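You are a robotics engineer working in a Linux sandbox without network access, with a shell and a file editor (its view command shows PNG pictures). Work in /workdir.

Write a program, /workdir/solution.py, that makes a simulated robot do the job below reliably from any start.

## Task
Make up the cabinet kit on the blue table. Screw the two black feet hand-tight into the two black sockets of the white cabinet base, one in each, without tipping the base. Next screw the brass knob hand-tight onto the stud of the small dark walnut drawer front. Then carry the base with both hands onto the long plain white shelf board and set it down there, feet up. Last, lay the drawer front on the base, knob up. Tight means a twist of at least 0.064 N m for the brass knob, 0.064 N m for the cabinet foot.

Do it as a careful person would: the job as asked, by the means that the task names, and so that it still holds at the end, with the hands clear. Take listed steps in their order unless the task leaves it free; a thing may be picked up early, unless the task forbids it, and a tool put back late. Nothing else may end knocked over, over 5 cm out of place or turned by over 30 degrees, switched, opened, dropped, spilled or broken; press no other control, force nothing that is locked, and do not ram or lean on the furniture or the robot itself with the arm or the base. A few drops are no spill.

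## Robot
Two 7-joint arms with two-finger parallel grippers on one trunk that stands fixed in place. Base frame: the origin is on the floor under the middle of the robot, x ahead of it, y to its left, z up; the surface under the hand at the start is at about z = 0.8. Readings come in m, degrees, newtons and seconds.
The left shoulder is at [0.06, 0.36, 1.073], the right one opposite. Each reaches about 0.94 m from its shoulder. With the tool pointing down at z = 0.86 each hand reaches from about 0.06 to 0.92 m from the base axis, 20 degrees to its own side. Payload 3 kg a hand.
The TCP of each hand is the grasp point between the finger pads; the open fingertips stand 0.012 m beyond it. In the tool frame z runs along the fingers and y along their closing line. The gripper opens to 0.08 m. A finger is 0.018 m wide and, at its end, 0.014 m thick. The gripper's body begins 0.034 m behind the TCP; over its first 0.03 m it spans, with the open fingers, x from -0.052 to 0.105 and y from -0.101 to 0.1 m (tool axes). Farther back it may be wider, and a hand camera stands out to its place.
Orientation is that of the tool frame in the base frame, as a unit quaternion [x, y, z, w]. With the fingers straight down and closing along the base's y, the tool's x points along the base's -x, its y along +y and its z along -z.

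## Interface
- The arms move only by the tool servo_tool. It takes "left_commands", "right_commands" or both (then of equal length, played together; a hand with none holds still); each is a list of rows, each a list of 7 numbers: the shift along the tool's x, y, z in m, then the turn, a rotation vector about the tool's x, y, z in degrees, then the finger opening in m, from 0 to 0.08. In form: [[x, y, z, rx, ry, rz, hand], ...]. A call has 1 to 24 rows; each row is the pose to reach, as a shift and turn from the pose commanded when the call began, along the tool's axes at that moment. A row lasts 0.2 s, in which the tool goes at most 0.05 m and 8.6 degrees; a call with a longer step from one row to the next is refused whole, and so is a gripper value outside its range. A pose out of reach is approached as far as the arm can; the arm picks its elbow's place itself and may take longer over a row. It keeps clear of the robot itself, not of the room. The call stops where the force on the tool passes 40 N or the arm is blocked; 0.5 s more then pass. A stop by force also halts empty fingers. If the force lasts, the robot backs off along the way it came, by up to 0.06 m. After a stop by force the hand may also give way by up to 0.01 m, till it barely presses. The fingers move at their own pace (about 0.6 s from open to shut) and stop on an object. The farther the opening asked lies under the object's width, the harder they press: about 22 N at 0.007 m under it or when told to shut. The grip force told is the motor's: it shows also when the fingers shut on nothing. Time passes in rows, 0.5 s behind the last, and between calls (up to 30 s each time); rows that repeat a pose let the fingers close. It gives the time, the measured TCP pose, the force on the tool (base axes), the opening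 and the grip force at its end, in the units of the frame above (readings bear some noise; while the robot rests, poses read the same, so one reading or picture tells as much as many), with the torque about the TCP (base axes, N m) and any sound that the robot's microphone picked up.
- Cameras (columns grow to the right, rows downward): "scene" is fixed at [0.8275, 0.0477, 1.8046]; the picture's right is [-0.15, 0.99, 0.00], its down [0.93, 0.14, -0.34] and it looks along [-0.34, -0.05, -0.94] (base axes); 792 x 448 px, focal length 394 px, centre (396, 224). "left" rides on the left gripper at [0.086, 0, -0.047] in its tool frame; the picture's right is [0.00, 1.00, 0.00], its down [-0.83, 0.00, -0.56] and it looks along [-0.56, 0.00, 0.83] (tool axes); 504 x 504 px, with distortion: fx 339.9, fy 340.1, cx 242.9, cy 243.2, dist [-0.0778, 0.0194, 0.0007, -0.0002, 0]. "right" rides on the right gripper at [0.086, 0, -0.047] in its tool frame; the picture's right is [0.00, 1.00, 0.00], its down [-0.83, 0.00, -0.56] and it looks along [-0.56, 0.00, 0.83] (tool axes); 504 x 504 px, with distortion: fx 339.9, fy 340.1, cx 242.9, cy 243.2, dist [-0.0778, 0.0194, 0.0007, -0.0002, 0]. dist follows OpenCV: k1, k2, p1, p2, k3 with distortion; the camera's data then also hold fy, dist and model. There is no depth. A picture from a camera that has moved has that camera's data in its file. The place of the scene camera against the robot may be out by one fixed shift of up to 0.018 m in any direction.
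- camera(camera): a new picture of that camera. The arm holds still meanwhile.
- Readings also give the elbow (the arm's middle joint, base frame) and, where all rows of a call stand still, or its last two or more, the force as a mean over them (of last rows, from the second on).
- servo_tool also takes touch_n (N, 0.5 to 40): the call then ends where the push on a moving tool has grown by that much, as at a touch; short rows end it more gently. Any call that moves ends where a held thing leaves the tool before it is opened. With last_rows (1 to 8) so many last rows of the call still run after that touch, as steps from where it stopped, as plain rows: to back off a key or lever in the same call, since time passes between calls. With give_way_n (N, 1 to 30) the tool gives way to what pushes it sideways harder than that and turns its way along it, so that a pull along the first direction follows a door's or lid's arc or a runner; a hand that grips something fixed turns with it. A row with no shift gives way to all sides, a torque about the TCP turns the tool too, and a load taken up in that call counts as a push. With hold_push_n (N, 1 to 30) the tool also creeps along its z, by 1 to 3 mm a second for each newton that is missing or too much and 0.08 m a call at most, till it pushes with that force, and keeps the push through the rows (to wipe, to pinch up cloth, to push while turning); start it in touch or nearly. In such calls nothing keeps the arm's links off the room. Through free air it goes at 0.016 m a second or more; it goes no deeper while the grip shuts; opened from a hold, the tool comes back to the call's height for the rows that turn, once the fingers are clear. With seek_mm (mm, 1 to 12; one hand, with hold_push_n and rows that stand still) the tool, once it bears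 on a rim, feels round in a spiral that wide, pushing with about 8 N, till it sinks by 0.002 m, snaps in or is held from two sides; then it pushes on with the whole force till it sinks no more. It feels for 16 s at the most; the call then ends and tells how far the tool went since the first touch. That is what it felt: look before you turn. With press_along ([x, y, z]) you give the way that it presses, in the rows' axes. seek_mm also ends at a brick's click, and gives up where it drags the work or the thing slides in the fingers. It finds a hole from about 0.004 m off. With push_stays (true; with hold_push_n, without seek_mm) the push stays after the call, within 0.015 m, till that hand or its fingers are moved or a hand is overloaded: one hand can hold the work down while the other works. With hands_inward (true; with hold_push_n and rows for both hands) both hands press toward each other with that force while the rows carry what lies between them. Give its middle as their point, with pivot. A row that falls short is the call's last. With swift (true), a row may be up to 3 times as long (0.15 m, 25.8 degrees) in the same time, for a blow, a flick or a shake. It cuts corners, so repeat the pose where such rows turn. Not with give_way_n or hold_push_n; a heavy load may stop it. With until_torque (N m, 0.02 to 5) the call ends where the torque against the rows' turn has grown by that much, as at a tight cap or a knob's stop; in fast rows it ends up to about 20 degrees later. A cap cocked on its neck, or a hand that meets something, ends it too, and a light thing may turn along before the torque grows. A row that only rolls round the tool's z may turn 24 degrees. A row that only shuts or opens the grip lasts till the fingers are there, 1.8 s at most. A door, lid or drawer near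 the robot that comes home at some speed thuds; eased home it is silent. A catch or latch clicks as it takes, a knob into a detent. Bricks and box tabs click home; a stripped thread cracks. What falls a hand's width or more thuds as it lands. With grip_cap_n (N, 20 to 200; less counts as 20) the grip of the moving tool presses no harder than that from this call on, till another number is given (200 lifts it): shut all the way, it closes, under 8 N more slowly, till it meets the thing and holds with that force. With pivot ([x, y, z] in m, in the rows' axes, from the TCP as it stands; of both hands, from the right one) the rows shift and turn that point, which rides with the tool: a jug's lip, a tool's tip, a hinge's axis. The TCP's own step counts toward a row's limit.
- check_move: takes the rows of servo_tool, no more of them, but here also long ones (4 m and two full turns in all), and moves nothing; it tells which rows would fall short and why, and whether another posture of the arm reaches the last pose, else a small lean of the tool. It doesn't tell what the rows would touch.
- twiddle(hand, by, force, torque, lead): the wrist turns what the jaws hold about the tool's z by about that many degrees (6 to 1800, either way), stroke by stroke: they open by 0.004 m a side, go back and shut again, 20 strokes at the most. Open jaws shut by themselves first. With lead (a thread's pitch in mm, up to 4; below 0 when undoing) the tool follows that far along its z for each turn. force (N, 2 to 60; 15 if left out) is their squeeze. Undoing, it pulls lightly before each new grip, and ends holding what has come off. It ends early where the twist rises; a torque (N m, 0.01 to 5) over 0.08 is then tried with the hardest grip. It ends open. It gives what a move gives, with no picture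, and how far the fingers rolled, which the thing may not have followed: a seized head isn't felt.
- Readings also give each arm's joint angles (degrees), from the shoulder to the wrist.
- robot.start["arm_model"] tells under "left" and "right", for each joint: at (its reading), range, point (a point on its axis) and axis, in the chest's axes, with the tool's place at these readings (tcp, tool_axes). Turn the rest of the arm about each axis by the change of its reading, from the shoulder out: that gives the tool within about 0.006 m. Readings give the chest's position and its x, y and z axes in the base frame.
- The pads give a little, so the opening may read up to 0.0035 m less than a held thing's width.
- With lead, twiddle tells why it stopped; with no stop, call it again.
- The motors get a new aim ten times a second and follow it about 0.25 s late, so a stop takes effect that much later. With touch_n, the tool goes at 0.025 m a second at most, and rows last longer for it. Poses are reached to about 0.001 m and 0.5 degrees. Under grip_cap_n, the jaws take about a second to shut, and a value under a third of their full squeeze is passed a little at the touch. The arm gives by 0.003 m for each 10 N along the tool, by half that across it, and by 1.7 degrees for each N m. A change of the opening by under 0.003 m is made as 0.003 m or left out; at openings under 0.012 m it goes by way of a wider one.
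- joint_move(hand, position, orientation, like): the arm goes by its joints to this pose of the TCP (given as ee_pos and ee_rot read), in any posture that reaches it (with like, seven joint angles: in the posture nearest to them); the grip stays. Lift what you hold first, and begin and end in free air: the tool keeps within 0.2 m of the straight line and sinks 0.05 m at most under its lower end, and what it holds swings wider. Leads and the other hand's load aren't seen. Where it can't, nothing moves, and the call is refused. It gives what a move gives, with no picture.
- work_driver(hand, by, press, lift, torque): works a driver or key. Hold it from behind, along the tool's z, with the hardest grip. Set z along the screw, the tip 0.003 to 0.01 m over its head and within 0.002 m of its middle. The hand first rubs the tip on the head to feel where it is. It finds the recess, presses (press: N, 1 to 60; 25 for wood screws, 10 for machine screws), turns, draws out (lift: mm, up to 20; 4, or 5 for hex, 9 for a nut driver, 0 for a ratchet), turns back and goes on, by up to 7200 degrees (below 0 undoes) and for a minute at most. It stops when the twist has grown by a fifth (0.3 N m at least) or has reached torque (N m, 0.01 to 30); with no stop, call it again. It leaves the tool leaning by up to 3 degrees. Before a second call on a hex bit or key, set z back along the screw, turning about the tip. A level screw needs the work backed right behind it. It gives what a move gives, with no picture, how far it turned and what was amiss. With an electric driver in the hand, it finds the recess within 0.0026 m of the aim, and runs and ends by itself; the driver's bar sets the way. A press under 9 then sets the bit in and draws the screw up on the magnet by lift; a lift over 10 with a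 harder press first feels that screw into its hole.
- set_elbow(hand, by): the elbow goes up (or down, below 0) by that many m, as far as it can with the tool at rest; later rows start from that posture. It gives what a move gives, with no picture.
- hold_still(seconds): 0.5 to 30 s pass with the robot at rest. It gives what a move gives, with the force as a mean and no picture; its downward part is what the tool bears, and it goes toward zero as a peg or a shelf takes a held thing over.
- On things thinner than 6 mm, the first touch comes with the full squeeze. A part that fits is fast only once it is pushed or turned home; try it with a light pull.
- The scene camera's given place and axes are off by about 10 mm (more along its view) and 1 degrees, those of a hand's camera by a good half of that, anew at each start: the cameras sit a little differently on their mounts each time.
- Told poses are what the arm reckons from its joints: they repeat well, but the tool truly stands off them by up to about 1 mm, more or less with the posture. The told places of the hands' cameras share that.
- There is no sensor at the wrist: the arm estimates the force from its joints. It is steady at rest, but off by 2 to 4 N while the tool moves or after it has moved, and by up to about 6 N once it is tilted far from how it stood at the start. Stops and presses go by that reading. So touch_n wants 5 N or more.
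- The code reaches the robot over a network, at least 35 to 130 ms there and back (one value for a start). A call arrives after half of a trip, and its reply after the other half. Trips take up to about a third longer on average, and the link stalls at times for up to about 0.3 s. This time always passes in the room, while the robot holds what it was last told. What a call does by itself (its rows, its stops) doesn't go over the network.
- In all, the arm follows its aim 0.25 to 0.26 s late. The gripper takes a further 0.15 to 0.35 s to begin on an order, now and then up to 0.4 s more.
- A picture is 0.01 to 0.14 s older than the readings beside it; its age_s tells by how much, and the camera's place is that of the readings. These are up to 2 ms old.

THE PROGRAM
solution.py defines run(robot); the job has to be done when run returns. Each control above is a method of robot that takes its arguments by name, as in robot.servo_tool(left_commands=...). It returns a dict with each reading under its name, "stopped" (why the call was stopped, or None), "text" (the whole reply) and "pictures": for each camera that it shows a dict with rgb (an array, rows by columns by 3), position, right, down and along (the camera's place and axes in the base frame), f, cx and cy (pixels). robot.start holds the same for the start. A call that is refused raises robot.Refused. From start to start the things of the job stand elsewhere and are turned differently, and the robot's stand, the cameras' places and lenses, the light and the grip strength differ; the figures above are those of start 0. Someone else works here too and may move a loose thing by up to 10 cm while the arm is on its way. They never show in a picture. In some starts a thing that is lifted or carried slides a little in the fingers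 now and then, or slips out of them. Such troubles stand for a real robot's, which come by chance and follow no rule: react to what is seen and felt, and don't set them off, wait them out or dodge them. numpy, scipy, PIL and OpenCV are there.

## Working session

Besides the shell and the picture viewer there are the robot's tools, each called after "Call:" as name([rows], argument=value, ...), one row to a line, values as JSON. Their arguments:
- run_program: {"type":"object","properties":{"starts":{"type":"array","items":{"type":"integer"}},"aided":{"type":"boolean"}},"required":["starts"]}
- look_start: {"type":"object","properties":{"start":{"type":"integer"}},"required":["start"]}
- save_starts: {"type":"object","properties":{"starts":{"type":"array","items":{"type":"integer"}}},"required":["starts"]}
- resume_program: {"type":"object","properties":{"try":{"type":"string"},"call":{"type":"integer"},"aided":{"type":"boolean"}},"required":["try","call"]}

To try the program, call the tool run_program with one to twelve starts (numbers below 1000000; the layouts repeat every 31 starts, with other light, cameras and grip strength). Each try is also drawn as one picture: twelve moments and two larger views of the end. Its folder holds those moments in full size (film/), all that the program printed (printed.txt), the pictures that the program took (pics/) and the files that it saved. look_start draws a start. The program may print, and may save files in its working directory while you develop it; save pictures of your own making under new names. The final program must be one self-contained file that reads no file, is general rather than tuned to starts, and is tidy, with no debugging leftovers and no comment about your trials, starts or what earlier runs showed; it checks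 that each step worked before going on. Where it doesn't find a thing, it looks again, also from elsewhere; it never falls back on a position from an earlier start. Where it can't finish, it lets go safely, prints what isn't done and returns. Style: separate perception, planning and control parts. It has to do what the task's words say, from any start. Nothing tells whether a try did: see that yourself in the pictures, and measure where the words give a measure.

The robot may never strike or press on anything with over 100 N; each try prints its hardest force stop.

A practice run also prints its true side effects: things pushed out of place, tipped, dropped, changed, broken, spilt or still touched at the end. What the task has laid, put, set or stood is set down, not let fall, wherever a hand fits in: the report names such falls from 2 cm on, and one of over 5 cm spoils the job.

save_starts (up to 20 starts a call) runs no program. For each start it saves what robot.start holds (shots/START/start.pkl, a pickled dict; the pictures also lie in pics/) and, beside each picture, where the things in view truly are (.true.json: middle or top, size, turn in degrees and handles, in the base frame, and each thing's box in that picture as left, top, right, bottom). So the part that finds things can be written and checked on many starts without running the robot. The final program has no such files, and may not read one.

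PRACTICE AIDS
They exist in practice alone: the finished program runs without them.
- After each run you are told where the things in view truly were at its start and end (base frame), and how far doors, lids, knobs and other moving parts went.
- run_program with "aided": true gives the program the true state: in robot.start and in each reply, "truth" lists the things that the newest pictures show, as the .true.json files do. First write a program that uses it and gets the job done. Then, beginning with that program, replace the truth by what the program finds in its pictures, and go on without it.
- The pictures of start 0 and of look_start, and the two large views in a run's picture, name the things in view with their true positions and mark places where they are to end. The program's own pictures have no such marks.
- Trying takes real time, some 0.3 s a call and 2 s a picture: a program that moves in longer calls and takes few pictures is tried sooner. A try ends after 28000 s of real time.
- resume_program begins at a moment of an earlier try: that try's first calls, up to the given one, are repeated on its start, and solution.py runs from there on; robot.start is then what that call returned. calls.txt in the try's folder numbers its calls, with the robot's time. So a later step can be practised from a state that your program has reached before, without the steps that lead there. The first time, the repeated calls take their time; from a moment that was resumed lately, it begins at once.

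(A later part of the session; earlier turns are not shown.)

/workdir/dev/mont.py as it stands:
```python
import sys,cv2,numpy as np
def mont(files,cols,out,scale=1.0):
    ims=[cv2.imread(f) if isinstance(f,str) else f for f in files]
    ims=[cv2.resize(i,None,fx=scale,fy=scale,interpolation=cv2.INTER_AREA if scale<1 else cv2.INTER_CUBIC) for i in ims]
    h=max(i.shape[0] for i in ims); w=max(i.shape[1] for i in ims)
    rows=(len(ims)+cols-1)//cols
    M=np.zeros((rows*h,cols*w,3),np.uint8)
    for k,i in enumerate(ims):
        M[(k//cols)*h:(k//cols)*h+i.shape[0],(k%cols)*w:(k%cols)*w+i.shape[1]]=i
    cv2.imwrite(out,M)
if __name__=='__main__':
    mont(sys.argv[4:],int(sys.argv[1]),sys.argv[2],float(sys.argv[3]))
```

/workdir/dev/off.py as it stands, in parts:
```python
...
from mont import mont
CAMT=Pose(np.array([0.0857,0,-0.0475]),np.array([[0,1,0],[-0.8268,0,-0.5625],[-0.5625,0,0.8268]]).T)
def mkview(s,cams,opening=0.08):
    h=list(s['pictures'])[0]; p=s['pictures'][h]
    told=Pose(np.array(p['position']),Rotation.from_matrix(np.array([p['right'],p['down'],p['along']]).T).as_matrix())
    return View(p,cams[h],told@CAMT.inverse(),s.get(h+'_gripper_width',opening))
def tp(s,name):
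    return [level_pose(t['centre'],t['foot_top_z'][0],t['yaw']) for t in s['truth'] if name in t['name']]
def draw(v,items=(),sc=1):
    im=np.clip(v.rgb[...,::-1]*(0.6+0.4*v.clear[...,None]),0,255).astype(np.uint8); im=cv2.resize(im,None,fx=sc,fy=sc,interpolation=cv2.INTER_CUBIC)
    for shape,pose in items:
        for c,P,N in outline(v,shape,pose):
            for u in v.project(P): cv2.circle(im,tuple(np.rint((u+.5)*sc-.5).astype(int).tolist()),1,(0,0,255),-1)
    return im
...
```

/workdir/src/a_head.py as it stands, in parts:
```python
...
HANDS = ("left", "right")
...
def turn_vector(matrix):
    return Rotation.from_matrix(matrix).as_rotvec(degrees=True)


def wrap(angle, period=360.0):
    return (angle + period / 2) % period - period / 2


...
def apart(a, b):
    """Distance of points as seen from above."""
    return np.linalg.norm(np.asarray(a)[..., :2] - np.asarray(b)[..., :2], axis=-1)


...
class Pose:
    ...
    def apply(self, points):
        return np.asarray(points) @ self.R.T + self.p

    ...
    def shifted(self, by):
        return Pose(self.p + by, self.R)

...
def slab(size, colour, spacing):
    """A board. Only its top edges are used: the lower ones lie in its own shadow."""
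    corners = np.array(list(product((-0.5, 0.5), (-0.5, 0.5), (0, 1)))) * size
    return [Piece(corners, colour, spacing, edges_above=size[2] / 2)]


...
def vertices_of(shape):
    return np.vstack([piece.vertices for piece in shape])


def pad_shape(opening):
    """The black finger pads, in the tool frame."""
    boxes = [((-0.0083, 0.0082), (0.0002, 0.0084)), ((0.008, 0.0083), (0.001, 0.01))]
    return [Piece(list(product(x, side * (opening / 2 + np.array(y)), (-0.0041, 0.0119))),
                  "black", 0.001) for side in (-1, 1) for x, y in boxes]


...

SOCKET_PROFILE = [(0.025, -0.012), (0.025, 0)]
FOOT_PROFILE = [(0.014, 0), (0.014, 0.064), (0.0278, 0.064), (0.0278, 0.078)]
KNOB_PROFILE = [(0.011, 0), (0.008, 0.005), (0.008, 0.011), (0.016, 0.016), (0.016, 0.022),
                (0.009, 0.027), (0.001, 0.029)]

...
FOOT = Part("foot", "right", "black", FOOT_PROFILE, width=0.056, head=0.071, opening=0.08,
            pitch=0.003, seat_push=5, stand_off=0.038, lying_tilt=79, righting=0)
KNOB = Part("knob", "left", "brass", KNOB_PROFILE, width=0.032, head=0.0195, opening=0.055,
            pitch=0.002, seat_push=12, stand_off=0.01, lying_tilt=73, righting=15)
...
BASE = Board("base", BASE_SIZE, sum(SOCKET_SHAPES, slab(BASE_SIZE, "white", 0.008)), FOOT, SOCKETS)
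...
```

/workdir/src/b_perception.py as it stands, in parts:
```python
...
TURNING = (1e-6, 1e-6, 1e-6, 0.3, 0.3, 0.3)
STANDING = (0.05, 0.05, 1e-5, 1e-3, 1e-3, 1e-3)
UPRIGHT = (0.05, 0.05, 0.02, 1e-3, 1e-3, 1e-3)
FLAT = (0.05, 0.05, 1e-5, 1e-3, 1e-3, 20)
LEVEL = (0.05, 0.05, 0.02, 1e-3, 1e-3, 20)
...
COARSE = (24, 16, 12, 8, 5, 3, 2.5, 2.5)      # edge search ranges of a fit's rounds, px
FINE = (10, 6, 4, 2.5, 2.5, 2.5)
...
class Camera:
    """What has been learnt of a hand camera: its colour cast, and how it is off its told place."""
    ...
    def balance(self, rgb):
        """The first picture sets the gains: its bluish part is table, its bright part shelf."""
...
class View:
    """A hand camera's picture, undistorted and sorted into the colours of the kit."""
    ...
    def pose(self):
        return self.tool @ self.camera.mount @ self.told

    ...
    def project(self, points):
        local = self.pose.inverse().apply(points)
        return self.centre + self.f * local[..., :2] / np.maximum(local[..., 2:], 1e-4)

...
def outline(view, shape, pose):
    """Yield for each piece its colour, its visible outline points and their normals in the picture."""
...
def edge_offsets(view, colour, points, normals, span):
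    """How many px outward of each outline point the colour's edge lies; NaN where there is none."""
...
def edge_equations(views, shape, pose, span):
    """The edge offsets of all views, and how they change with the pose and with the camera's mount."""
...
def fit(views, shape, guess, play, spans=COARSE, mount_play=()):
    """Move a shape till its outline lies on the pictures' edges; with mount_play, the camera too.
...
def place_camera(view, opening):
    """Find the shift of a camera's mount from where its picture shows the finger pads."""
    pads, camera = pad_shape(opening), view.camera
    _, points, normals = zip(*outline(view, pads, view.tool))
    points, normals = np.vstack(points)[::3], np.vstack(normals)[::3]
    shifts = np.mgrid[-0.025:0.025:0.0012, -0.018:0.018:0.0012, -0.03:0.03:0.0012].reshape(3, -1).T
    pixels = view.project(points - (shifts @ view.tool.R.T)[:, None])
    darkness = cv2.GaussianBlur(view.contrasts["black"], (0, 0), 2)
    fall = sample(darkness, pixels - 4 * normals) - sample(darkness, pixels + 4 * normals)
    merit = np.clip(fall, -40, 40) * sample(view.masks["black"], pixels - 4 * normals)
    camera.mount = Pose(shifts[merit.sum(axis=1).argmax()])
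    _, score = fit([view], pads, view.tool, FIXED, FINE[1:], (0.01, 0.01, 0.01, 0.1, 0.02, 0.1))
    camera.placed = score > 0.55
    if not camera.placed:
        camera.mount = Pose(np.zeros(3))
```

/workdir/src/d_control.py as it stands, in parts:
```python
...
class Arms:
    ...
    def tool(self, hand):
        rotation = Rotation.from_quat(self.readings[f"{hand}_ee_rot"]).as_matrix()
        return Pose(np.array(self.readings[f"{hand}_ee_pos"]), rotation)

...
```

Call:
run_program(starts=[3,2,12], aided=true)

```text
start 3: the program ran to its end; ended at 45 s after 35 calls; force stops 0; side effects: none; picture: runs/018_start3/film.png
truly, at the start (base frame, m): upturned cabinet base middle [0.687, -0.13, 0.815], turned -177.0 degrees; walnut drawer front middle [0.791, 0.175, 0.809], turned 32.0 degrees; white cabinet shelf middle [0.35, -0.1, 0.808], turned 90.0 degrees; cabinet foot middle [0.63, -0.3, 0.839], turned 90.0 degrees; brass knob middle [0.65, 0.1, 0.814], turned 90.0 degrees; cabinet foot middle [0.78, -0.3, 0.839], turned 90.0 degrees; meter power button middle [0.62, 0.315, 0.836], slid to -0.0 (shut 0.0, open 0.003); moisture meter middle [0.591, 0.315, 0.814], turned 90.0 degrees; nail batten middle [0.34, 0.32, 0.819], turned 92.0 degrees; driver direction slider middle [0.511, 0.466, 0.853], slid to 0.01 (shut 0.0, open 0.02); cordless driver middle [0.53, 0.487, 0.83], turned 90.0 degrees; rubber mallet middle [0.255, 0.51, 0.829], turned -90.0 degrees
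truly, at the end (base frame, m): upturned cabinet base middle [0.687, -0.13, 0.815], turned -177.0 degrees; walnut drawer front middle [0.791, 0.175, 0.809], turned 32.0 degrees; white cabinet shelf middle [0.35, -0.1, 0.808], turned 90.0 degrees; cabinet foot middle [0.63, -0.3, 0.839], turned 90.0 degrees; cabinet foot middle [0.78, -0.3, 0.839], turned 90.0 degrees; driver direction slider middle [0.511, 0.466, 0.853], slid to 0.01 (shut 0.0, open 0.02); cordless driver middle [0.53, 0.487, 0.83], turned 90.0 degrees; driver trigger middle [0.52, 0.505, 0.83], slid to -0.0 (shut 0.0, open 0.008); driver chuck middle [0.475, 0.578, 0.83], turned to -0.0 degrees (shut 0.0, open 360.0); nail batten middle [0.34, 0.32, 0.819], turned 92.0 degrees; cordless driver battery middle [0.638, 0.47, 0.83], turned 90.0 degrees; rubber mallet middle [0.255, 0.51, 0.829], turned -90.0 degrees; meter power button middle [0.62, 0.315, 0.836], slid to -0.0 (shut 0.0, open 0.003); moisture meter middle [0.591, 0.315, 0.814], turned 90.0 degrees; tape cover middle [0.545, 0.74, 0.857], turned to -0.0 degrees (shut 0.0, open 100.0); hammer middle [0.38, 0.62, 0.816], turned 90.0 degrees
truly, parts that move: meter power button slides from 0 (shut) to 3 (open) mm: -0 at the start, -0 to -0 on the way, -0 at the end; driver direction slider slides from 0 (shut) to 20 (open) mm: 10 at the start, 10 to 10 on the way, 10 at the end; first nail slides from 0 (shut) to 20 (open) mm: 0 at the start, 0 to 0 on the way, 0 at the end; second nail slides from 0 (shut) to 20 (open) mm: 0 at the start, 0 to 0 on the way, 0 at the end; driver trigger slides from 0 (shut) to 8 (open) mm: -0 at the start, -0 to -0 on the way, -0 at the end; fence lock lever turns from 0 (shut) to 70 (open) degrees: -0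 at the start, -0 to -0 on the way, -0 at the end; driver chuck turns from 0 (shut) to 360 (open) degrees: -0 at the start, -0 to -0 on the way, -0 at the end; tape cover turns from 0 (shut) to 100 (open) degrees: -0 at the start, -0 to -0 on the way, -0 at the end
left [ 0.0864 -0.0002 -0.0482] True [-0.0014  0.0047  0.0127] 0.0499 62.4 [18.3, 5.9, -3.3, 87.4, 10.0, 119.0, 17.4]
right [ 0.0853 -0.0008 -0.0482] True [0.0045 0.0061 0.0084] 0.0499 -58.7 [4.9, 4.2, 7.2, 89.5, 6.9, 119.3, 13.7]
left [ 0.0859 -0.0001 -0.0483] True [-0.0014  0.0047  0.0127] 0.08 57.7 [15.6, 31.6, -4.0, 58.4, 6.1, 107.9, 12.7]
right [ 0.0857 -0.0002 -0.0475] True [0.0045 0.0061 0.0084] 0.08 -56.9 [5.7, 29.0, 6.1, 62.7, 0.8, 106.3, 11.9]
left [ 0.086  -0.0003 -0.0478] True [-0.0014  0.0047  0.0127] 0.08 -24.799999999999997 [13.8, 16.8, 3.7, 84.9, -20.2, 85.1, -69.8]
right [ 0.0863 -0.0002 -0.0473] True [0.0045 0.0061 0.0084] 0.08 26.400000000000006 [1.9, 14.7, 13.2, 88.4, -22.8, 83.2, -71.4]
left [ 0.0858 -0.     -0.048 ] 0.08 -125.30000000000001
left [ 0.0858  0.0001 -0.0479] 0.06 -44.7
left [ 0.0859 -0.     -0.0482] 0.04 36.1
left [ 0.0856  0.0002 -0.0479] 0.08 117.6
right [ 0.0856  0.     -0.0477] 0.08 -140.4
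right [ 0.0853 -0.0004 -0.048 ] 0.06 -55.0
right [ 0.086  -0.0005 -0.0476] 0.04 27.5
right [ 0.0861  0.0004 -0.0474] 0.08 108.1

start 2: the program ran to its end; ended at 45 s after 35 calls; force stops 0; side effects: none; picture: runs/018_start2/film.png
truly, at the start (base frame, m): upturned cabinet base middle [0.741, 0.007, 0.815], turned -3.0 degrees; walnut drawer front middle [0.858, 0.284, 0.809], turned 29.0 degrees; white cabinet shelf middle [0.379, -0.123, 0.808], turned 81.0 degrees; cabinet foot middle [0.68, -0.2, 0.839], turned 90.0 degrees; cabinet foot middle [0.83, -0.2, 0.839], turned 90.0 degrees; brass knob middle [0.7, 0.2, 0.814], turned 90.0 degrees; meter power button middle [0.67, 0.415, 0.836], slid to -0.0 (shut 0.0, open 0.003); moisture meter middle [0.641, 0.415, 0.814], turned 90.0 degrees; nail batten middle [0.39, 0.42, 0.819], turned 92.0 degrees; driver direction slider middle [0.561, 0.566, 0.853], slid to 0.01 (shut 0.0, open 0.02); fence lock lever middle [0.563, -0.715, 0.852], turned to -0.0 degrees (shut 0.0, open 70.0); cordless driver middle [0.58, 0.587, 0.83], turned 90.0 degrees; table fence middle [0.585, -0.711, 0.82], slid to 0.0 (shut 0.0, open 0.42)
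truly, at the end (base frame, m): upturned cabinet base middle [0.741, 0.007, 0.815], turned -3.0 degrees; walnut drawer front middle [0.858, 0.284, 0.809], turned 29.0 degrees; white cabinet shelf middle [0.379, -0.123, 0.808], turned 81.0 degrees; cabinet foot middle [0.68, -0.2, 0.839], turned 90.0 degrees; cabinet foot middle [0.83, -0.2, 0.839], turned 90.0 degrees; nail batten middle [0.39, 0.42, 0.819], turned 92.0 degrees; driver direction slider middle [0.561, 0.566, 0.853], slid to 0.01 (shut 0.0, open 0.02); cordless driver middle [0.58, 0.587, 0.83], turned 90.0 degrees; rubber mallet middle [0.305, 0.61, 0.829], turned -90.0 degrees; driver trigger middle [0.57, 0.605, 0.83], slid to -0.0 (shut 0.0, open 0.008); meter power button middle [0.67, 0.415, 0.836], slid to -0.0 (shut 0.0, open 0.003); moisture meter middle [0.641, 0.415, 0.814], turned 90.0 degrees; driver chuck middle [0.525, 0.678, 0.83], turned to -0.0 degrees (shut 0.0, open 360.0); cordless driver battery middle [0.688, 0.57, 0.83], turned 90.0 degrees; brass knob middle [0.7, 0.2, 0.814], turned 90.0 degrees
truly, parts that move: meter power button slides from 0 (shut) to 3 (open) mm: -0 at the start, -0 to -0 on the way, -0 at the end; driver direction slider slides from 0 (shut) to 20 (open) mm: 10 at the start, 10 to 10 on the way, 10 at the end; fence lock lever turns from 0 (shut) to 70 (open) degrees: -0 at the start, -0 to -0 on the way, -0 at the end; table fence slides from 0 (shut) to 420 (open) mm: 0 at the start, 0 to 0 on the way, 0 at the end; first nail slides from 0 (shut) to 20 (open) mm: 0 at the start, 0 to 0 on the way, 0 at the end; driver trigger slides from 0 (shut) to 8 (open) mm: -0 at the start, -0 to -0 on the way, -0 at the end; driver chuck turns from 0 (shut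) to 360 (open) degrees: -0 at the start, -0 to -0 on the way, -0 at the end; third castor fork turns from 0 (shut) to 360 (open) degrees: 0 at the start, 0 to 0 on the way, 0 at the end
left [ 0.086  -0.0001 -0.0478] True [ 0.0077 -0.0068 -0.0016] 0.05 63.2 [9.5, 6.0, 6.2, 87.4, 9.3, 119.0, 18.2]
right [ 0.0859  0.0001 -0.0475] True [-0.0016  0.0015  0.0052] 0.05 -58.6 [7.9, 4.1, 3.8, 89.6, 7.3, 119.3, 13.6]
left [ 0.0857 -0.0002 -0.048 ] True [ 0.0077 -0.0068 -0.0016] 0.08 59.6 [10.1, 31.9, 5.0, 57.8, 1.8, 108.2, 14.6]
right [ 0.0861  0.0003 -0.0477] True [-0.0016  0.0015  0.0052] 0.08 -56.2 [7.9, 29.1, 3.0, 62.2, 1.9, 106.5, 11.2]
left [ 0.086   0.0003 -0.0481] True [ 0.0077 -0.0068 -0.0016] 0.08 -22.900000000000006 [6.5, 16.8, 12.4, 85.2, -22.5, 85.4, -67.9]
right [ 0.0859  0.0005 -0.0476] True [-0.0016  0.0015  0.0052] 0.08 26.799999999999997 [4.5, 14.4, 10.3, 88.6, -22.1, 82.9, -71.8]
left [ 0.0861  0.0001 -0.0481] 0.08 -122.5
left [ 0.0864  0.0002 -0.0484] 0.06 -40.7
left [ 0.0857  0.0001 -0.0481] 0.0401 39.9
left [ 0.0858 -0.0003 -0.0482] 0.08 121.0
right [ 0.0863 -0.0006 -0.0475] 0.08 -140.0
right [ 0.0861  0.0004 -0.0476] 0.06 -57.3
right [ 0.0855  0.0002 -0.0476] 0.0401 25.400000000000006
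right [ 0.0856 -0.0003 -0.0478] 0.08 108.0

start 12: the program ran to its end; ended at 47 s after 35 calls; force stops 0; side effects: none; picture: runs/018_start12/film.png
truly, at the start (base frame, m): upturned cabinet base middle [0.739, -0.025, 0.815], turned 19.0 degrees; walnut drawer front middle [0.827, 0.215, 0.809], turned -174.0 degrees; white cabinet shelf middle [0.4, -0.05, 0.808], turned 90.0 degrees; meter power button middle [0.67, 0.365, 0.836], slid to -0.0 (shut 0.0, open 0.003); moisture meter middle [0.641, 0.365, 0.814], turned 90.0 degrees; brass knob middle [0.7, 0.15, 0.814], turned 90.0 degrees; cabinet foot middle [0.68, -0.25, 0.839], turned 90.0 degrees; cordless driver battery middle [0.688, 0.52, 0.83], turned 90.0 degrees; cordless driver middle [0.58, 0.537, 0.83], turned 90.0 degrees; cabinet foot middle [0.83, -0.25, 0.839], turned 90.0 degrees; rubber mallet middle [0.305, 0.56, 0.829], turned -90.0 degrees
truly, at the end (base frame, m): upturned cabinet base middle [0.739, -0.025, 0.815], turned 19.0 degrees; walnut drawer front middle [0.827, 0.215, 0.809], turned -174.0 degrees; white cabinet shelf middle [0.4, -0.05, 0.808], turned 90.0 degrees; cabinet foot middle [0.68, -0.25, 0.839], turned 90.0 degrees; cabinet foot middle [0.83, -0.25, 0.839], turned 90.0 degrees; nail batten middle [0.39, 0.37, 0.819], turned 92.0 degrees; rubber mallet middle [0.305, 0.56, 0.829], turned -90.0 degrees; moisture meter middle [0.641, 0.365, 0.814], turned 90.0 degrees; third castor fork middle [1.015, -0.432, 0.768], turned to 0.0 degrees (shut 0.0, open 360.0); brass knob middle [0.7, 0.15, 0.814], turned 90.0 degrees; third castor wheel middle [1.05, -0.415, 0.737], turned to -0.0 degrees (shut 0.0, open 360.0)
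truly, parts that move: meter power button slides from 0 (shut) to 3 (open) mm: -0 at the start, -0 to -0 on the way, -0 at the end; first nail slides from 0 (shut) to 20 (open) mm: 0 at the start, 0 to 0 on the way, 0 at the end; second nail slides from 0 (shut) to 20 (open) mm: 0 at the start, 0 to 0 on the way, 0 at the end; third castor fork turns from 0 (shut) to 360 (open) degrees: 0 at the start, 0 to 0 on the way, 0 at the end; third castor wheel turns from 0 (shut) to 360 (open) degrees: -0 at the start, -0 to -0 on the way, -0 at the end
left [ 0.0855  0.0003 -0.0479] True [ 0.0111  0.0052 -0.0092] 0.05 63.1 [9.5, 5.9, 6.3, 87.5, 9.4, 118.9, 18.1]
right [ 0.0855 -0.0002 -0.0477] True [-0.0064  0.004   0.0203] 0.05 -58.5 [6.1, 4.1, 5.7, 89.7, 7.3, 119.2, 13.5]
left [ 0.087 -0.    -0.048] True [ 0.0111  0.0052 -0.0092] 0.08 59.9 [9.9, 31.9, 5.0, 58.0, 1.9, 108.0, 14.9]
right [ 0.0872 -0.0009 -0.0485] True [-0.0064  0.004   0.0203] 0.08 -56.5 [6.7, 29.1, 4.8, 62.4, 1.2, 106.5, 11.5]
left [ 0.0861 -0.     -0.0479] True [ 0.0111  0.0052 -0.0092] 0.08 -23.299999999999997 [6.4, 16.7, 12.5, 85.2, -22.4, 85.5, -68.3]
right [ 0.0866  0.0001 -0.0472] True [-0.0064  0.004   0.0203] 0.08 26.5 [3.0, 14.5, 11.9, 88.5, -22.6, 83.2, -71.5]
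left [ 0.0856 -0.     -0.0479] 0.08 -121.6
left [ 0.0859  0.     -0.0477] 0.06 -40.5
left [ 0.0858  0.0005 -0.0479] 0.04 41.1
left [ 0.0856  0.0001 -0.048 ] 0.08 121.6
right [ 0.0854  0.     -0.0478] 0.08 -139.8
right [ 0.086  -0.0006 -0.0477] 0.06 -56.7
right [ 0.0862 -0.     -0.0477] 0.04 25.099999999999994
right [ 0.0856  0.0009 -0.0478] 0.08 108.0
```

```bash
cd /workdir/dev && cat >> off.py <<'E'
def load(run):
    S=pickle.load(open(glob.glob(f'/workdir/runs/{run}/shots.pkl')[0],'rb'))
    for s in S:
        for h,p in s['pictures'].items():
            s['hand']=h
            if p['rgb'].ndim<3: p['rgb']=cv2.imdecode(p['rgb'],1)
    return S
def view(s,cams):
    h=s['hand']
    if h+'_ee_pos' not in s: return mkview(s,cams)
    return View(s['pictures'][h],cams[h],Pose(np.array(s[h+'_ee_pos']),Rotation.from_quat(s[h+'_ee_rot']).as_matrix()),s[h+'_gripper_width'])
E
sed -i 's/\[0.0857,0,-0.0475\]/[0.0858,0,-0.0478]/' off.py
cat > t6.py <<'E'
from off import *
for run in ('018_start3','018_start2','018_start12'):
    S=load(run)
    for h,part,idx,sv in (('left',KNOB,[6,7,8,9],[0,2,4]),('right',FOOT,[10,11,12,13],[1,3,5])):
        M=[]
        for i in sv+idx:
            c={h:Camera()}; mkview(S[sv[0]],c); c[h].placed=False; c[h].mount=Pose(np.zeros(3)); mkview(S[i],c); M.append(c[h].mount.p*1000)
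        M=np.array(M); print(run,h,M[0].round(1),' others-first:',(M[1:]-M[0]).round(1).tolist())
        c={h:Camera()}; V={i:mkview(S[i],c) for i in sv+idx}; g=tp(S[sv[2]],'base')[0]
        p,q=fit([V[i] for i in sv],BASE.bare,g,FLAT,COARSE,TURNING); print('   base',((p.p-g.p)*1000).round(1),round(wrap(p.yaw-g.yaw),1),round(q,2),turn_vector(c[h].mount.R).round(2))
        g=min(tp(S[idx[0]],part.name),key=lambda t:apart(t.p,V[idx[0]].tool.p))
        P=[fit([V[i]],part.shape,g,STANDING) for i in idx]; m=np.mean([p.p for p,q in P],0)
        print('   part',((m-g.p)*1000).round(1),[((V[i].tool.R.T@(p.p-m)*1000)[:2].round(1).tolist(),round(q,2)) for i,(p,q) in zip(idx,P)])
        print('   z multi',round(fit([V[i] for i in idx],part.shape,g,UPRIGHT)[0].p[2],4),'single',[float(round(fit([V[i]],part.shape,g,UPRIGHT)[0].p[2],4)) for i in idx])
E
python3 t6.py
```

```text
018_start3 left [-0.7  4.5 12.6]  others-first: [[-0.3, -0.0, 0.1], [-0.3, -0.0, 0.2], [0.7, -4.5, -12.6], [-0.1, 0.0, 0.0], [0.2, -0.0, -0.1], [0.7, -4.5, -12.6]]
   base [ 1.8  2.2 -0. ] -0.3 0.83 [ 0.01 -0.62 -0.15]
   part [0.5 1.3 0. ] [([-0.7, 0.7], 0.67), ([-1.0, -0.6], 0.64), ([-1.6, -0.4], 0.61), ([-2.1, 0.3], 0.59)]
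   z multi 0.8008 single [0.8009, 0.801, 0.8014, 0.802]
018_start3 right [4.1 5.3 8.5]  others-first: [[-0.4, 0.1, 0.2], [-0.4, 0.1, 0.1], [-0.4, 0.1, 0.2], [-0.1, -0.0, 0.1], [0.4, -0.1, -0.2], [-0.5, 0.1, 0.2]]
   base [ 0.7 -1.8 -0. ] -0.4 0.98 [-0.43 -0.2  -0.45]
   part [-0.1 -0.3 -0. ] [([1.9, 0.0], 0.36), ([1.7, 0.4], 0.35), ([1.8, 0.3], 0.51), ([2.0, 0.4], 0.44)]
   z multi 0.7975 single [0.7979, 0.7981, 0.7974, 0.7978]
018_start2 left [ 7.9 -7.1 -1.7]  others-first: [[-0.4, -0.0, 0.3], [-0.4, -0.0, 0.3], [-0.4, 0.0, 0.3], [-0.2, 0.0, 0.1], [0.2, -0.0, -0.1], [-0.4, -0.0, 0.3]]
   base [ 0.6  1.7 -0. ] -0.3 0.97 [ 0.29 -0.5   0.03]
   part [0.1 1.  0. ] [([-1.5, 0.1], 0.65), ([-1.5, -0.2], 0.66), ([-1.5, -0.2], 0.66), ([-1.7, -0.1], 0.62)]
   z multi 0.801 single [0.8024, 0.8022, 0.8023, 0.8026]
018_start2 right [-1.4  1.6  5.5]  others-first: [[-0.3, -0.0, 0.2], [-0.3, -0.0, 0.1], [-0.4, -0.3, -0.5], [-0.2, -0.0, 0.1], [0.5, 0.0, -0.2], [-0.3, -0.0, 0.2]]
   base [ 0.7  0.4 -0. ] -0.4 0.98 [-0.9  -0.16  0.57]
   part [-0.1  1.  -0. ] [([2.2, 0.1], 0.62), ([2.4, 0.1], 0.52), ([2.5, -0.4], 0.44), ([1.9, -0.1], 0.52)]
   z multi 0.7983 single [0.7989, 0.7989, 0.7987, 0.7989]
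018_start12 left [10.9  5.5 -9.2]  others-first: [[-0.5, -0.0, 0.5], [-0.6, -0.1, 0.4], [-0.6, -0.2, 0.4], [-0.3, -0.1, 0.2], [-0.2, -0.1, 0.1], [-0.7, -0.1, 0.3]]
   base [-0.9 -1.4  0. ] -0.4 0.95 [ 0.25 -0.21  0.23]
   part [-0.3 -0.2  0. ] [([-2.0, -0.3], 0.62), ([-1.6, 0.1], 0.65), ([-1.5, -0.1], 0.73), ([-1.5, -0.4], 0.65)]
   z multi 0.8011 single [0.8024, 0.8015, 0.801, 0.8019]
018_start12 right [-6.7  4.  20.5]  others-first: [[-0.2, -0.3, 0.2], [-0.2, -0.2, 0.2], [6.7, -4.0, -20.5], [-0.1, 0.0, 0.5], [0.3, 0.1, -0.2], [6.7, -4.0, -20.5]]
   base [ 0.   0.9 -0. ] -0.1 0.95 [0.73 0.17 0.3 ]
   part [ 0.4  0.1 -0. ] [([1.7, 0.3], 0.57), ([1.7, 0.7], 0.53), ([1.6, 0.0], 0.57), ([1.4, 0.8], 0.55)]
   z multi 0.7992 single [0.7998, 0.7999, 0.7995, 0.7995]
```

```bash
cd /workdir/dev && sed -i 's/(0.0002, 0.0084)), ((0.008, 0.0083), (0.001, 0.01))/(-0.0003, 0.0079)), ((0.008, 0.0083), (0.0005, 0.0095))/' ../src/a_head.py && cat > t7.py <<'E'
from off import *
S=load('018_start2'); c={h:Camera() for h in HANDS}; V=[mkview(s,c) for s in S]
S2=load('009_start1'); c2={h:Camera() for h in HANDS}; V2=[mkview(s,c2,{14:.056,26:.032,25:.055}.get(i,.08)) for i,s in enumerate(S2)]
ims=[]
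for s,v,part in ((S[7],V[7],KNOB),(S2[26],V2[26],KNOB),(S2[10],V2[10],KNOB),(S[11],V[11],FOOT),(S2[14],V2[14],FOOT),(S2[6],V2[6],FOOT)):
    g=min(tp(s,part.name),key=lambda t:apart(t.p,v.tool.p))
    if s is S2[26] or s is S2[14]: g=fit([v],part.shape,g,STANDING)[0]
    u=v.project(g.apply(vertices_of(part.shape))); m=(u.min(0)+u.max(0))/2; r=(u.max(0)-u.min(0)).max()*0.62; sc=260/r
    im=draw(v,[(part.shape,g)],sc); im=(255*(im/220)**0.6).clip(0,255).astype(np.uint8)
    ims.append(cv2.getRectSubPix(im,(520,520),tuple((m*sc).tolist())))
mont(ims,3,'m.png')
E
rm m.png; python3 t7.py
```

```text
(no output)
```

View /workdir/dev/m.png

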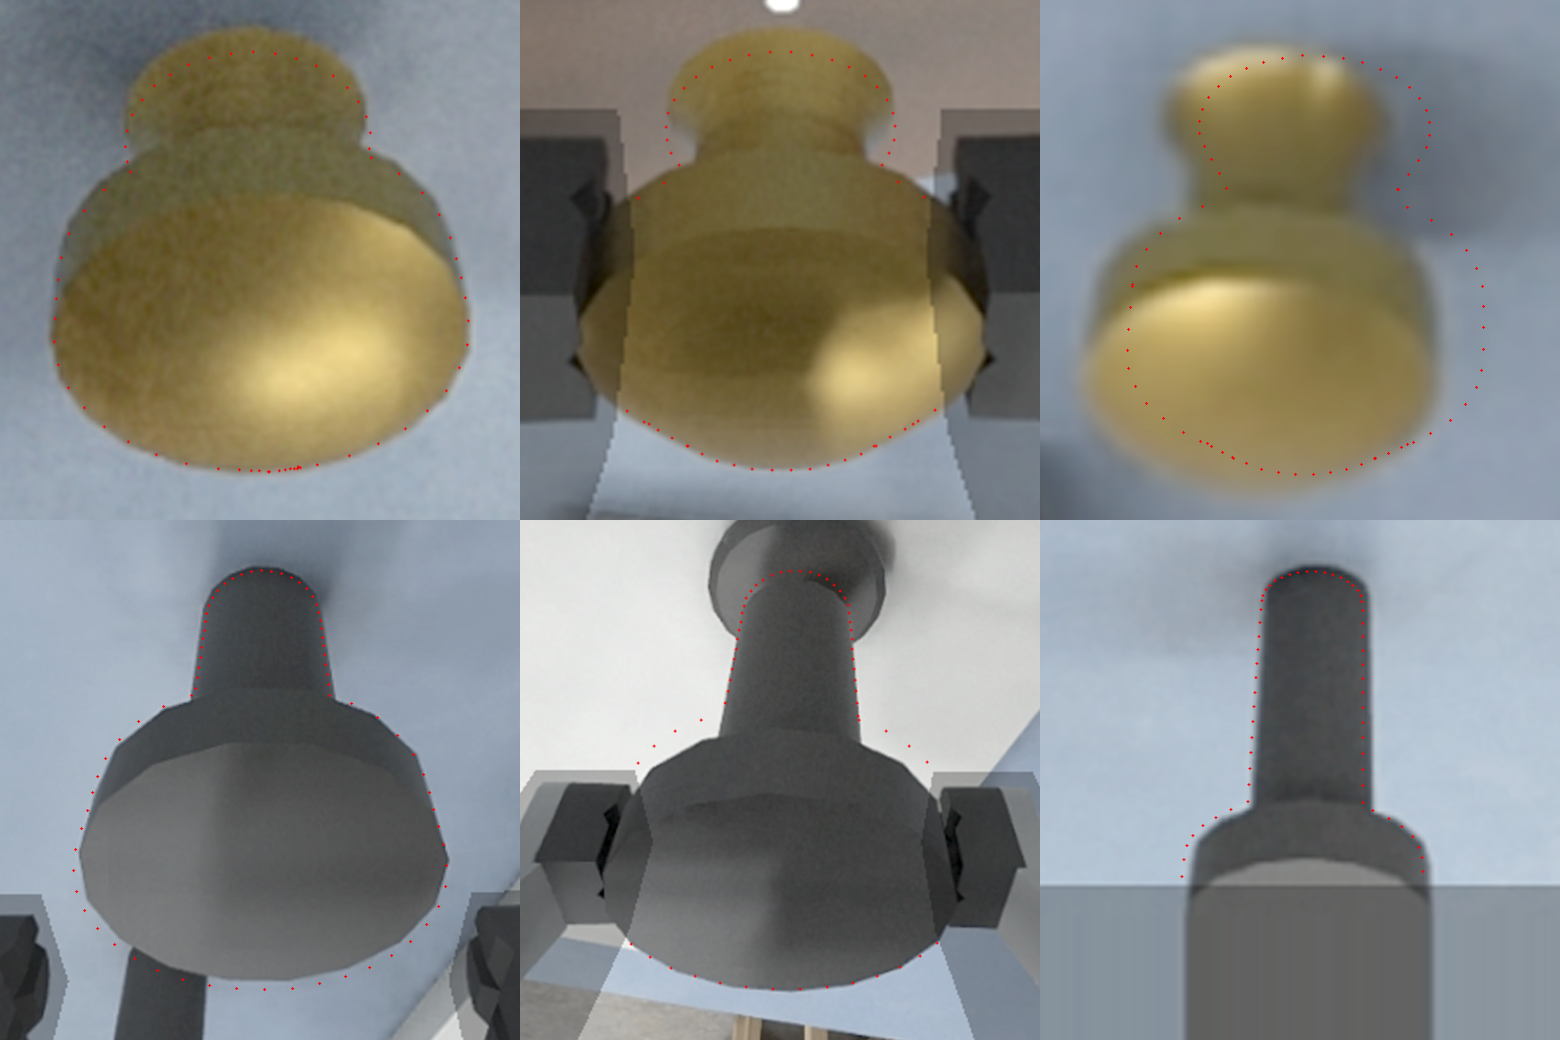

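```bash
cd /workdir/dev && cat > t8.py <<'E'
from off import *
from scipy.optimize import least_squares
obs=[];k=0
for run in ('018_start3','018_start2','018_start12'):
    S=load(run)
    for h,part,idx,sv in (('left',KNOB,[6,7,8,9],[0,2,4]),('right',FOOT,[10,11,12,13],[1,3,5])):
        c={h:Camera()}; V={i:mkview(S[i],c) for i in sv+idx}; g=tp(S[sv[2]],'base')[0]
        p,q=fit([V[i] for i in sv],BASE.bare,g,FLAT,COARSE,TURNING)
        print('base z',fit([V[i] for i in sv+idx],BASE.bare,p,LEVEL)[0].p[2].round(4),[float(np.nanmedian(edge_equations([V[i] for i in sv],sh,p,2.5)[0]).round(2)) for sh in (BASE.bare[:1],BASE.bare[1:])])
        g=min(tp(S[idx[0]],part.name),key=lambda t:apart(t.p,V[idx[0]].tool.p))
        for i in idx:
            v=V[i]; U=[]
            for col,P,N in outline(v,part.shape,g):
                o=edge_offsets(v,col,P,N,10); U.append((v.project(P)+N*o[:,None])[np.isfinite(o)])
            obs.append((k,part,g,v,np.vstack(U)))
        k+=1
def sd(prof,r,z):
    pts=np.array([(0,prof[0][1])]+prof+[(0,prof[-1][1])]); d=np.full(r.shape,9.)
    for a,b in zip(pts,pts[1:]):
        e=b-a; t=np.clip(((r-a[0])*e[0]+(z-a[1])*e[1])/(e@e+1e-15),0,1); d=np.minimum(d,np.hypot(r-a[0]-t*e[0],z-a[1]-t*e[1]))
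    ins=r<np.interp(z,pts[1:-1,1],pts[1:-1,0],left=0,right=0)
    return np.where(ins,-d,d)
x0=np.r_[np.zeros(12),0,0, 14,14,66,27.6, 11,7,6,16,16,22,9,27]
def res(x):
    x=x/1000; out=[]
    F=[(x[14],0),(x[15],x[16]),(x[17],x[16]+1e-6),(x[17],.078)]
    K=[(x[18],0),(x[19],x[20]),(x[19],.011),(x[21],x[22]),(x[21],x[23]),(x[24],x[25]),(0.0005,.029)]
    for k,part,g,v,u in obs:
        cam=v.pose.shifted(v.tool.R@[x[12],0,x[13]]-g.p-[x[2*k],x[2*k+1],0])
        ray=np.c_[(u-v.centre)/v.f,np.ones(len(u))]@cam.R.T
        z=np.linspace(-0.003,0.081 if part is FOOT else 0.032,169 if part is FOOT else 141); t=(z[None]-cam.p[2])/ray[:,2:]
        r=np.hypot(cam.p[0]+t*ray[:,:1],cam.p[1]+t*ray[:,1:2]); pr=np.array(F if part is FOOT else K); pr[:,0]-=0.001; pr[:,1]+=np.array([1,1,1,-1])*0.001 if part is FOOT else np.array([1,0,0,.5,-.5,-.7,-1])*0.001*0
        if part is KNOB:
            zz=np.array(K)[:,1]; zs=np.concatenate([np.linspace(a,b,8) for a,b in zip(zz,zz[1:])]); t=(zs[None]-cam.p[2])/ray[:,2:]
            out.append(1000*(np.hypot(cam.p[0]+t*ray[:,:1],cam.p[1]+t*ray[:,1:2])-np.interp(zs,zz,np.array(K)[:,0])).min(1))
        else: out.append(1000*(sd([tuple(a) for a in pr],r,z[None]+0*r).min(1)-0.001))
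    return np.concatenate(out)
s=least_squares(lambda x:np.r_[res(x),0.3*(x-x0)],x0,loss='cauchy',f_scale=0.4,diff_step=None,max_nfev=25)
print(s.x[:12].round(1),'\npad',s.x[12:14].round(2),'foot',s.x[14:18].round(2),'knob',s.x[18:].round(2),np.median(np.abs(s.fun)))
E
time python3 t8.py
```

```text
base z 0.7993 [-0.26, -0.07]
base z 0.7972 [-0.44, -0.75]
base z 0.7981 [-0.22, -0.3]
base z 0.7985 [-0.16, -0.71]
base z 0.7988 [-0.07, -0.73]
base z 0.7993 [-0.02, -0.54]
[ 0.3  1.3  0.  -0.1  0.2  1.  -0.2  0.7 -0.1 -0.3  0.2  0.2] 
pad [-0.68 -0.63] foot [14.41 14.2  65.1  27.31] knob [10.87  7.    6.   15.53 17.37 24.51  8.96 29.  ] 0.20192603012852334
real	0m10.795s
user	0m11.206s
sys	0m1.127s
```

```bash
cd /workdir/dev && python3 - <<'E'
s=open('../src/a_head.py').read()
s=s.replace("[((-0.0083, 0.0082), (-0.0003, 0.0079)), ((0.008, 0.0083), (0.0005, 0.0095))]","[((-0.009, 0.0075), (-0.0003, 0.0079)), ((0.0073, 0.0076), (0.0005, 0.0095))]").replace("(-0.0041, 0.0119)","(-0.0049, 0.0111)")
s=s.replace("[(0.014, 0), (0.014, 0.064), (0.0278, 0.064), (0.0278, 0.078)]","[(0.0142, 0), (0.0142, 0.0655), (0.0274, 0.0655), (0.0274, 0.078)]")
s=s.replace("""[(0.011, 0), (0.008, 0.005), (0.008, 0.011), (0.016, 0.016), (0.016, 0.022),
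                (0.009, 0.027), (0.001, 0.029)]""","""[(0.0109, 0), (0.007, 0.006), (0.007, 0.011), (0.0155, 0.0172), (0.0155, 0.024),
                (0.009, 0.029), (0.001, 0.031)]""")
s=s.replace("SOCKET_PROFILE = [(0.025, -0.012), (0.025, 0)]","SOCKET_PROFILE = [(0.0246, -0.012), (0.0246, 0)]")
s=s.replace("corners = np.array(list(product((-0.5, 0.5), (-0.5, 0.5), (0, 1)))) * size","rounded = size - [0.0008, 0.0008, 0.0004]\n    corners = np.array(list(product((-0.5, 0.5), (-0.5, 0.5), (0, 1)))) * rounded")
open('../src/a_head.py','w').write(s)
s=open('t8.py').read()
s=s.replace("14,14,66,27.6, 11,7,6,16,16,22,9,27]","14,14,66,27.6, 11,7,6,15.6,17,24,9,29,31,78]").replace("(0.0005,.029)","(0.0005,x[26])").replace("(x[17],.078)","(x[17],x[27])").replace("0.081 if","0.083 if")
open('t8.py','w').write(s)
E
python3 t8.py; python3 t6.py | cut -c1-170
```

```text
base z 0.7995 [-0.07, -0.14]
base z 0.7984 [-0.31, -0.39]
base z 0.7997 [-0.19, -0.15]
base z 0.7992 [-0.07, -0.5]
base z 0.7998 [0.06, -0.58]
base z 0.8004 [0.0, -0.24]
[ 0.3  1.2 -0.  -0.2  0.2  0.9 -0.2  0.7 -0.2 -0.2  0.3  0.1] 
pad [ 0.33 -0.76] foot [14.51 14.38 65.57 27.34] knob [10.74  7.    6.   15.62 17.98 25.04  8.64 29.88 31.   78.92] 0.19184754287592812
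018_start3 left [-2.3  4.4 12.3]  others-first: [[-0.1, 0.1, -0.0], [-0.0, 0.0, 0.0], [2.3, -4.4, -12.3], [-0.1, 0.0, -0.1], [0.0, -0.0, 0.1], [2.3, -4.4, -12.3]]
   base [ 1.6  3.1 -0. ] -0.4 0.85 [-0.01 -0.4  -0.12]
   part [0.3 1.1 0. ] [([0.3, 0.5], 0.9), ([0.0, -0.4], 0.86), ([-0.3, -0.2], 0.87), ([-0.6, 0.2], 0.84)]
   z multi 0.8003 single [0.7999, 0.8003, 0.8008, 0.8011]
018_start3 right [2.4 5.2 8.3]  others-first: [[-0.1, 0.2, -0.1], [-0.1, 0.1, -0.1], [-0.1, 0.1, -0.0], [0.0, 0.0, -0.0], [0.2, -0.1, -0.2], [-0.2, 0.1, -0.1]]
   base [ 0.6 -1.9 -0. ] -0.3 0.99 [-0.35  0.03 -0.54]
   part [ 0.1 -0.2 -0. ] [([0.2, -0.2], 0.62), ([0.2, 0.0], 0.57), ([0.2, 0.0], 0.66), ([0.4, -0.0], 0.48)]
   z multi 0.7989 single [0.7985, 0.7988, 0.798, 0.7985]
018_start2 left [ 6.  -7.  -1.7]  others-first: [[-0.1, -0.0, 0.0], [-0.1, -0.1, 0.0], [-0.2, 0.0, -0.0], [-0.1, -0.0, 0.0], [0.0, 0.0, 0.0], [-0.1, -0.0, 0.0]]
   base [ 0.6  2.  -0. ] -0.4 0.98 [ 0.21 -0.29  0.08]
   part [0.2 0.9 0. ] [([-0.3, -0.1], 0.94), ([-0.3, -0.3], 0.9), ([-0.3, -0.3], 0.88), ([-0.5, -0.3], 0.85)]
   z multi 0.8004 single [0.8014, 0.8014, 0.8014, 0.8016]
018_start2 right [-3.3  1.7  5.3]  others-first: [[0.0, -0.1, -0.0], [0.0, -0.1, -0.1], [0.0, -0.1, -0.0], [-0.0, -0.0, -0.0], [0.2, 0.0, -0.1], [-0.0, -0.1, -0.0]]
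   base [ 0.6 -0.3 -0. ] -0.3 1.0 [-0.83  0.07  0.54]
   part [-0.2  0.7 -0. ] [([0.2, -0.1], 0.9), ([-0.0, -0.1], 0.78), ([0.1, -0.1], 0.7), ([0.0, -0.0], 0.81)]
   z multi 0.7997 single [0.7996, 0.7996, 0.7994, 0.7996]
018_start12 left [ 9.1  5.4 -9.2]  others-first: [[-0.3, 0.0, 0.2], [-0.3, -0.1, 0.1], [-0.4, -0.1, 0.1], [-0.2, -0.1, 0.2], [-0.7, -0.1, 0.2], [-0.5, -0.1, 0.0]]
   base [-0.9 -0.8  0. ] -0.4 0.99 [ 0.19 -0.02  0.23]
   part [-0.3 -0.2  0. ] [([-1.1, -0.1], 0.8), ([-0.7, 0.2], 0.91), ([-0.6, -0.1], 0.95), ([-0.6, -0.3], 0.89)]
   z multi 0.8006 single [0.802, 0.8014, 0.801, 0.8016]
018_start12 right [-8.4  3.9 20.3]  others-first: [[1.3, -1.0, -0.7], [1.2, -0.9, -0.7], [8.4, -3.9, -20.3], [8.4, -3.9, -20.3], [0.1, 0.1, -0.1], [8.4, -3.9, -20.3]]
   base [ 0.2  0.6 -0. ] -0.1 0.99 [0.79 0.38 0.29]
   part [0.3 0.1 0. ] [([-0.5, 0.2], 0.72), ([-0.5, 0.5], 0.68), ([-0.5, 0.1], 0.71), ([-0.6, 0.4], 0.67)]
   z multi 0.8004 single [0.8003, 0.8004, 0.8001, 0.8002]
```

```bash
cd /workdir/dev && python3 - <<'E'
s=open('../src/a_head.py').read()
s=s.replace("[(0.0142, 0), (0.0142, 0.0655), (0.0274, 0.0655), (0.0274, 0.078)]","[(0.0145, 0), (0.0145, 0.0652), (0.0273, 0.0652), (0.0273, 0.0785)]")
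s=s.replace("""[(0.0109, 0), (0.007, 0.006), (0.007, 0.011), (0.0155, 0.0172), (0.0155, 0.024),
                (0.009, 0.029), (0.001, 0.031)]""","""[(0.0107, 0), (0.007, 0.006), (0.007, 0.011), (0.0156, 0.0178), (0.0156, 0.0248),
                (0.0087, 0.0297), (0.001, 0.031)]""")
s=s.replace("[((-0.009, 0.0075), (-0.0003, 0.0079)), ((0.0073, 0.0076), (0.0005, 0.0095))]","[((-0.0086, 0.0079), (-0.0003, 0.0079)), ((0.0077, 0.008), (0.0005, 0.0095))]").replace("(-0.0049, 0.0111)","(-0.0054, 0.0106)")
open('../src/a_head.py','w').write(s)
s=open('../src/b_perception.py').read()
s=s.replace("FIXED, FINE[1:], (0.01, 0.01, 0.01, 0.1, 0.02, 0.1))","FIXED, FINE, (0.01, 0.01, 0.01, 0.3, 0.02, 0.3))")
open('../src/b_perception.py','w').write(s)
E
cat > t9.py <<'E'
from off import *
import off
f0=off.fit
def f1(*a,**k):
    r=f0(*a,**k); print(round(r[1],2),(a[0][0].camera.mount.p*1000).round(1),end=' | '); return r
off.fit=f1
for run in ('018_start3','018_start2','018_start12'):
    S=load(run)
    for h,idx in (('left',[0,2,7,8]),('right',[1,3,11,12])):
        for i in idx:
            c={h:Camera()}; c[h].balance(S[idx[0]]['pictures'][h]['rgb'].astype(np.float32)); v=mkview(S[i],c)
        print(c[h].gains)
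E
python3 t9.py
```

```text
0.8 [-1.9  4.4 11.8] | 0.7 [-2.   4.5 11.8] | 0.65 [-1.9  4.5 11.8] | 0.74 [-1.9  4.4 11.9] | [0.9018 0.9576 0.9377]
0.67 [2.8 5.2 7.8] | 0.68 [2.7 5.3 7.8] | 0.68 [2.9 5.2 7.8] | 0.67 [3.1 5.1 7.7] | [1.0477 1.0031 0.9362]
0.87 [ 6.5 -7.  -2.2] | 0.85 [ 6.3 -7.  -2.2] | 0.84 [ 6.4 -7.  -2.2] | 0.82 [ 6.5 -7.  -2.2] | [0.9272 0.9295 0.9065]
0.82 [-2.8  1.6  4.8] | 0.81 [-2.8  1.5  4.8] | 0.82 [-2.8  1.6  4.8] | 0.79 [-2.6  1.6  4.7] | [1.0742 1.0458 1.0391]
0.69 [ 9.5  5.5 -9.6] | 0.79 [ 9.2  5.5 -9.4] | 0.74 [ 9.2  5.4 -9.5] | 0.64 [ 8.7  5.4 -9.5] | [0.949  0.9397 0.894 ]
0.79 [-8.   3.9 19.9] | 0.62 [-8.1  3.7 19.9] | 0.54 [-8.   3.7 19.8] | 0.75 [-7.9  3.9 19.8] | [0.9994 1.0123 0.9844]
```

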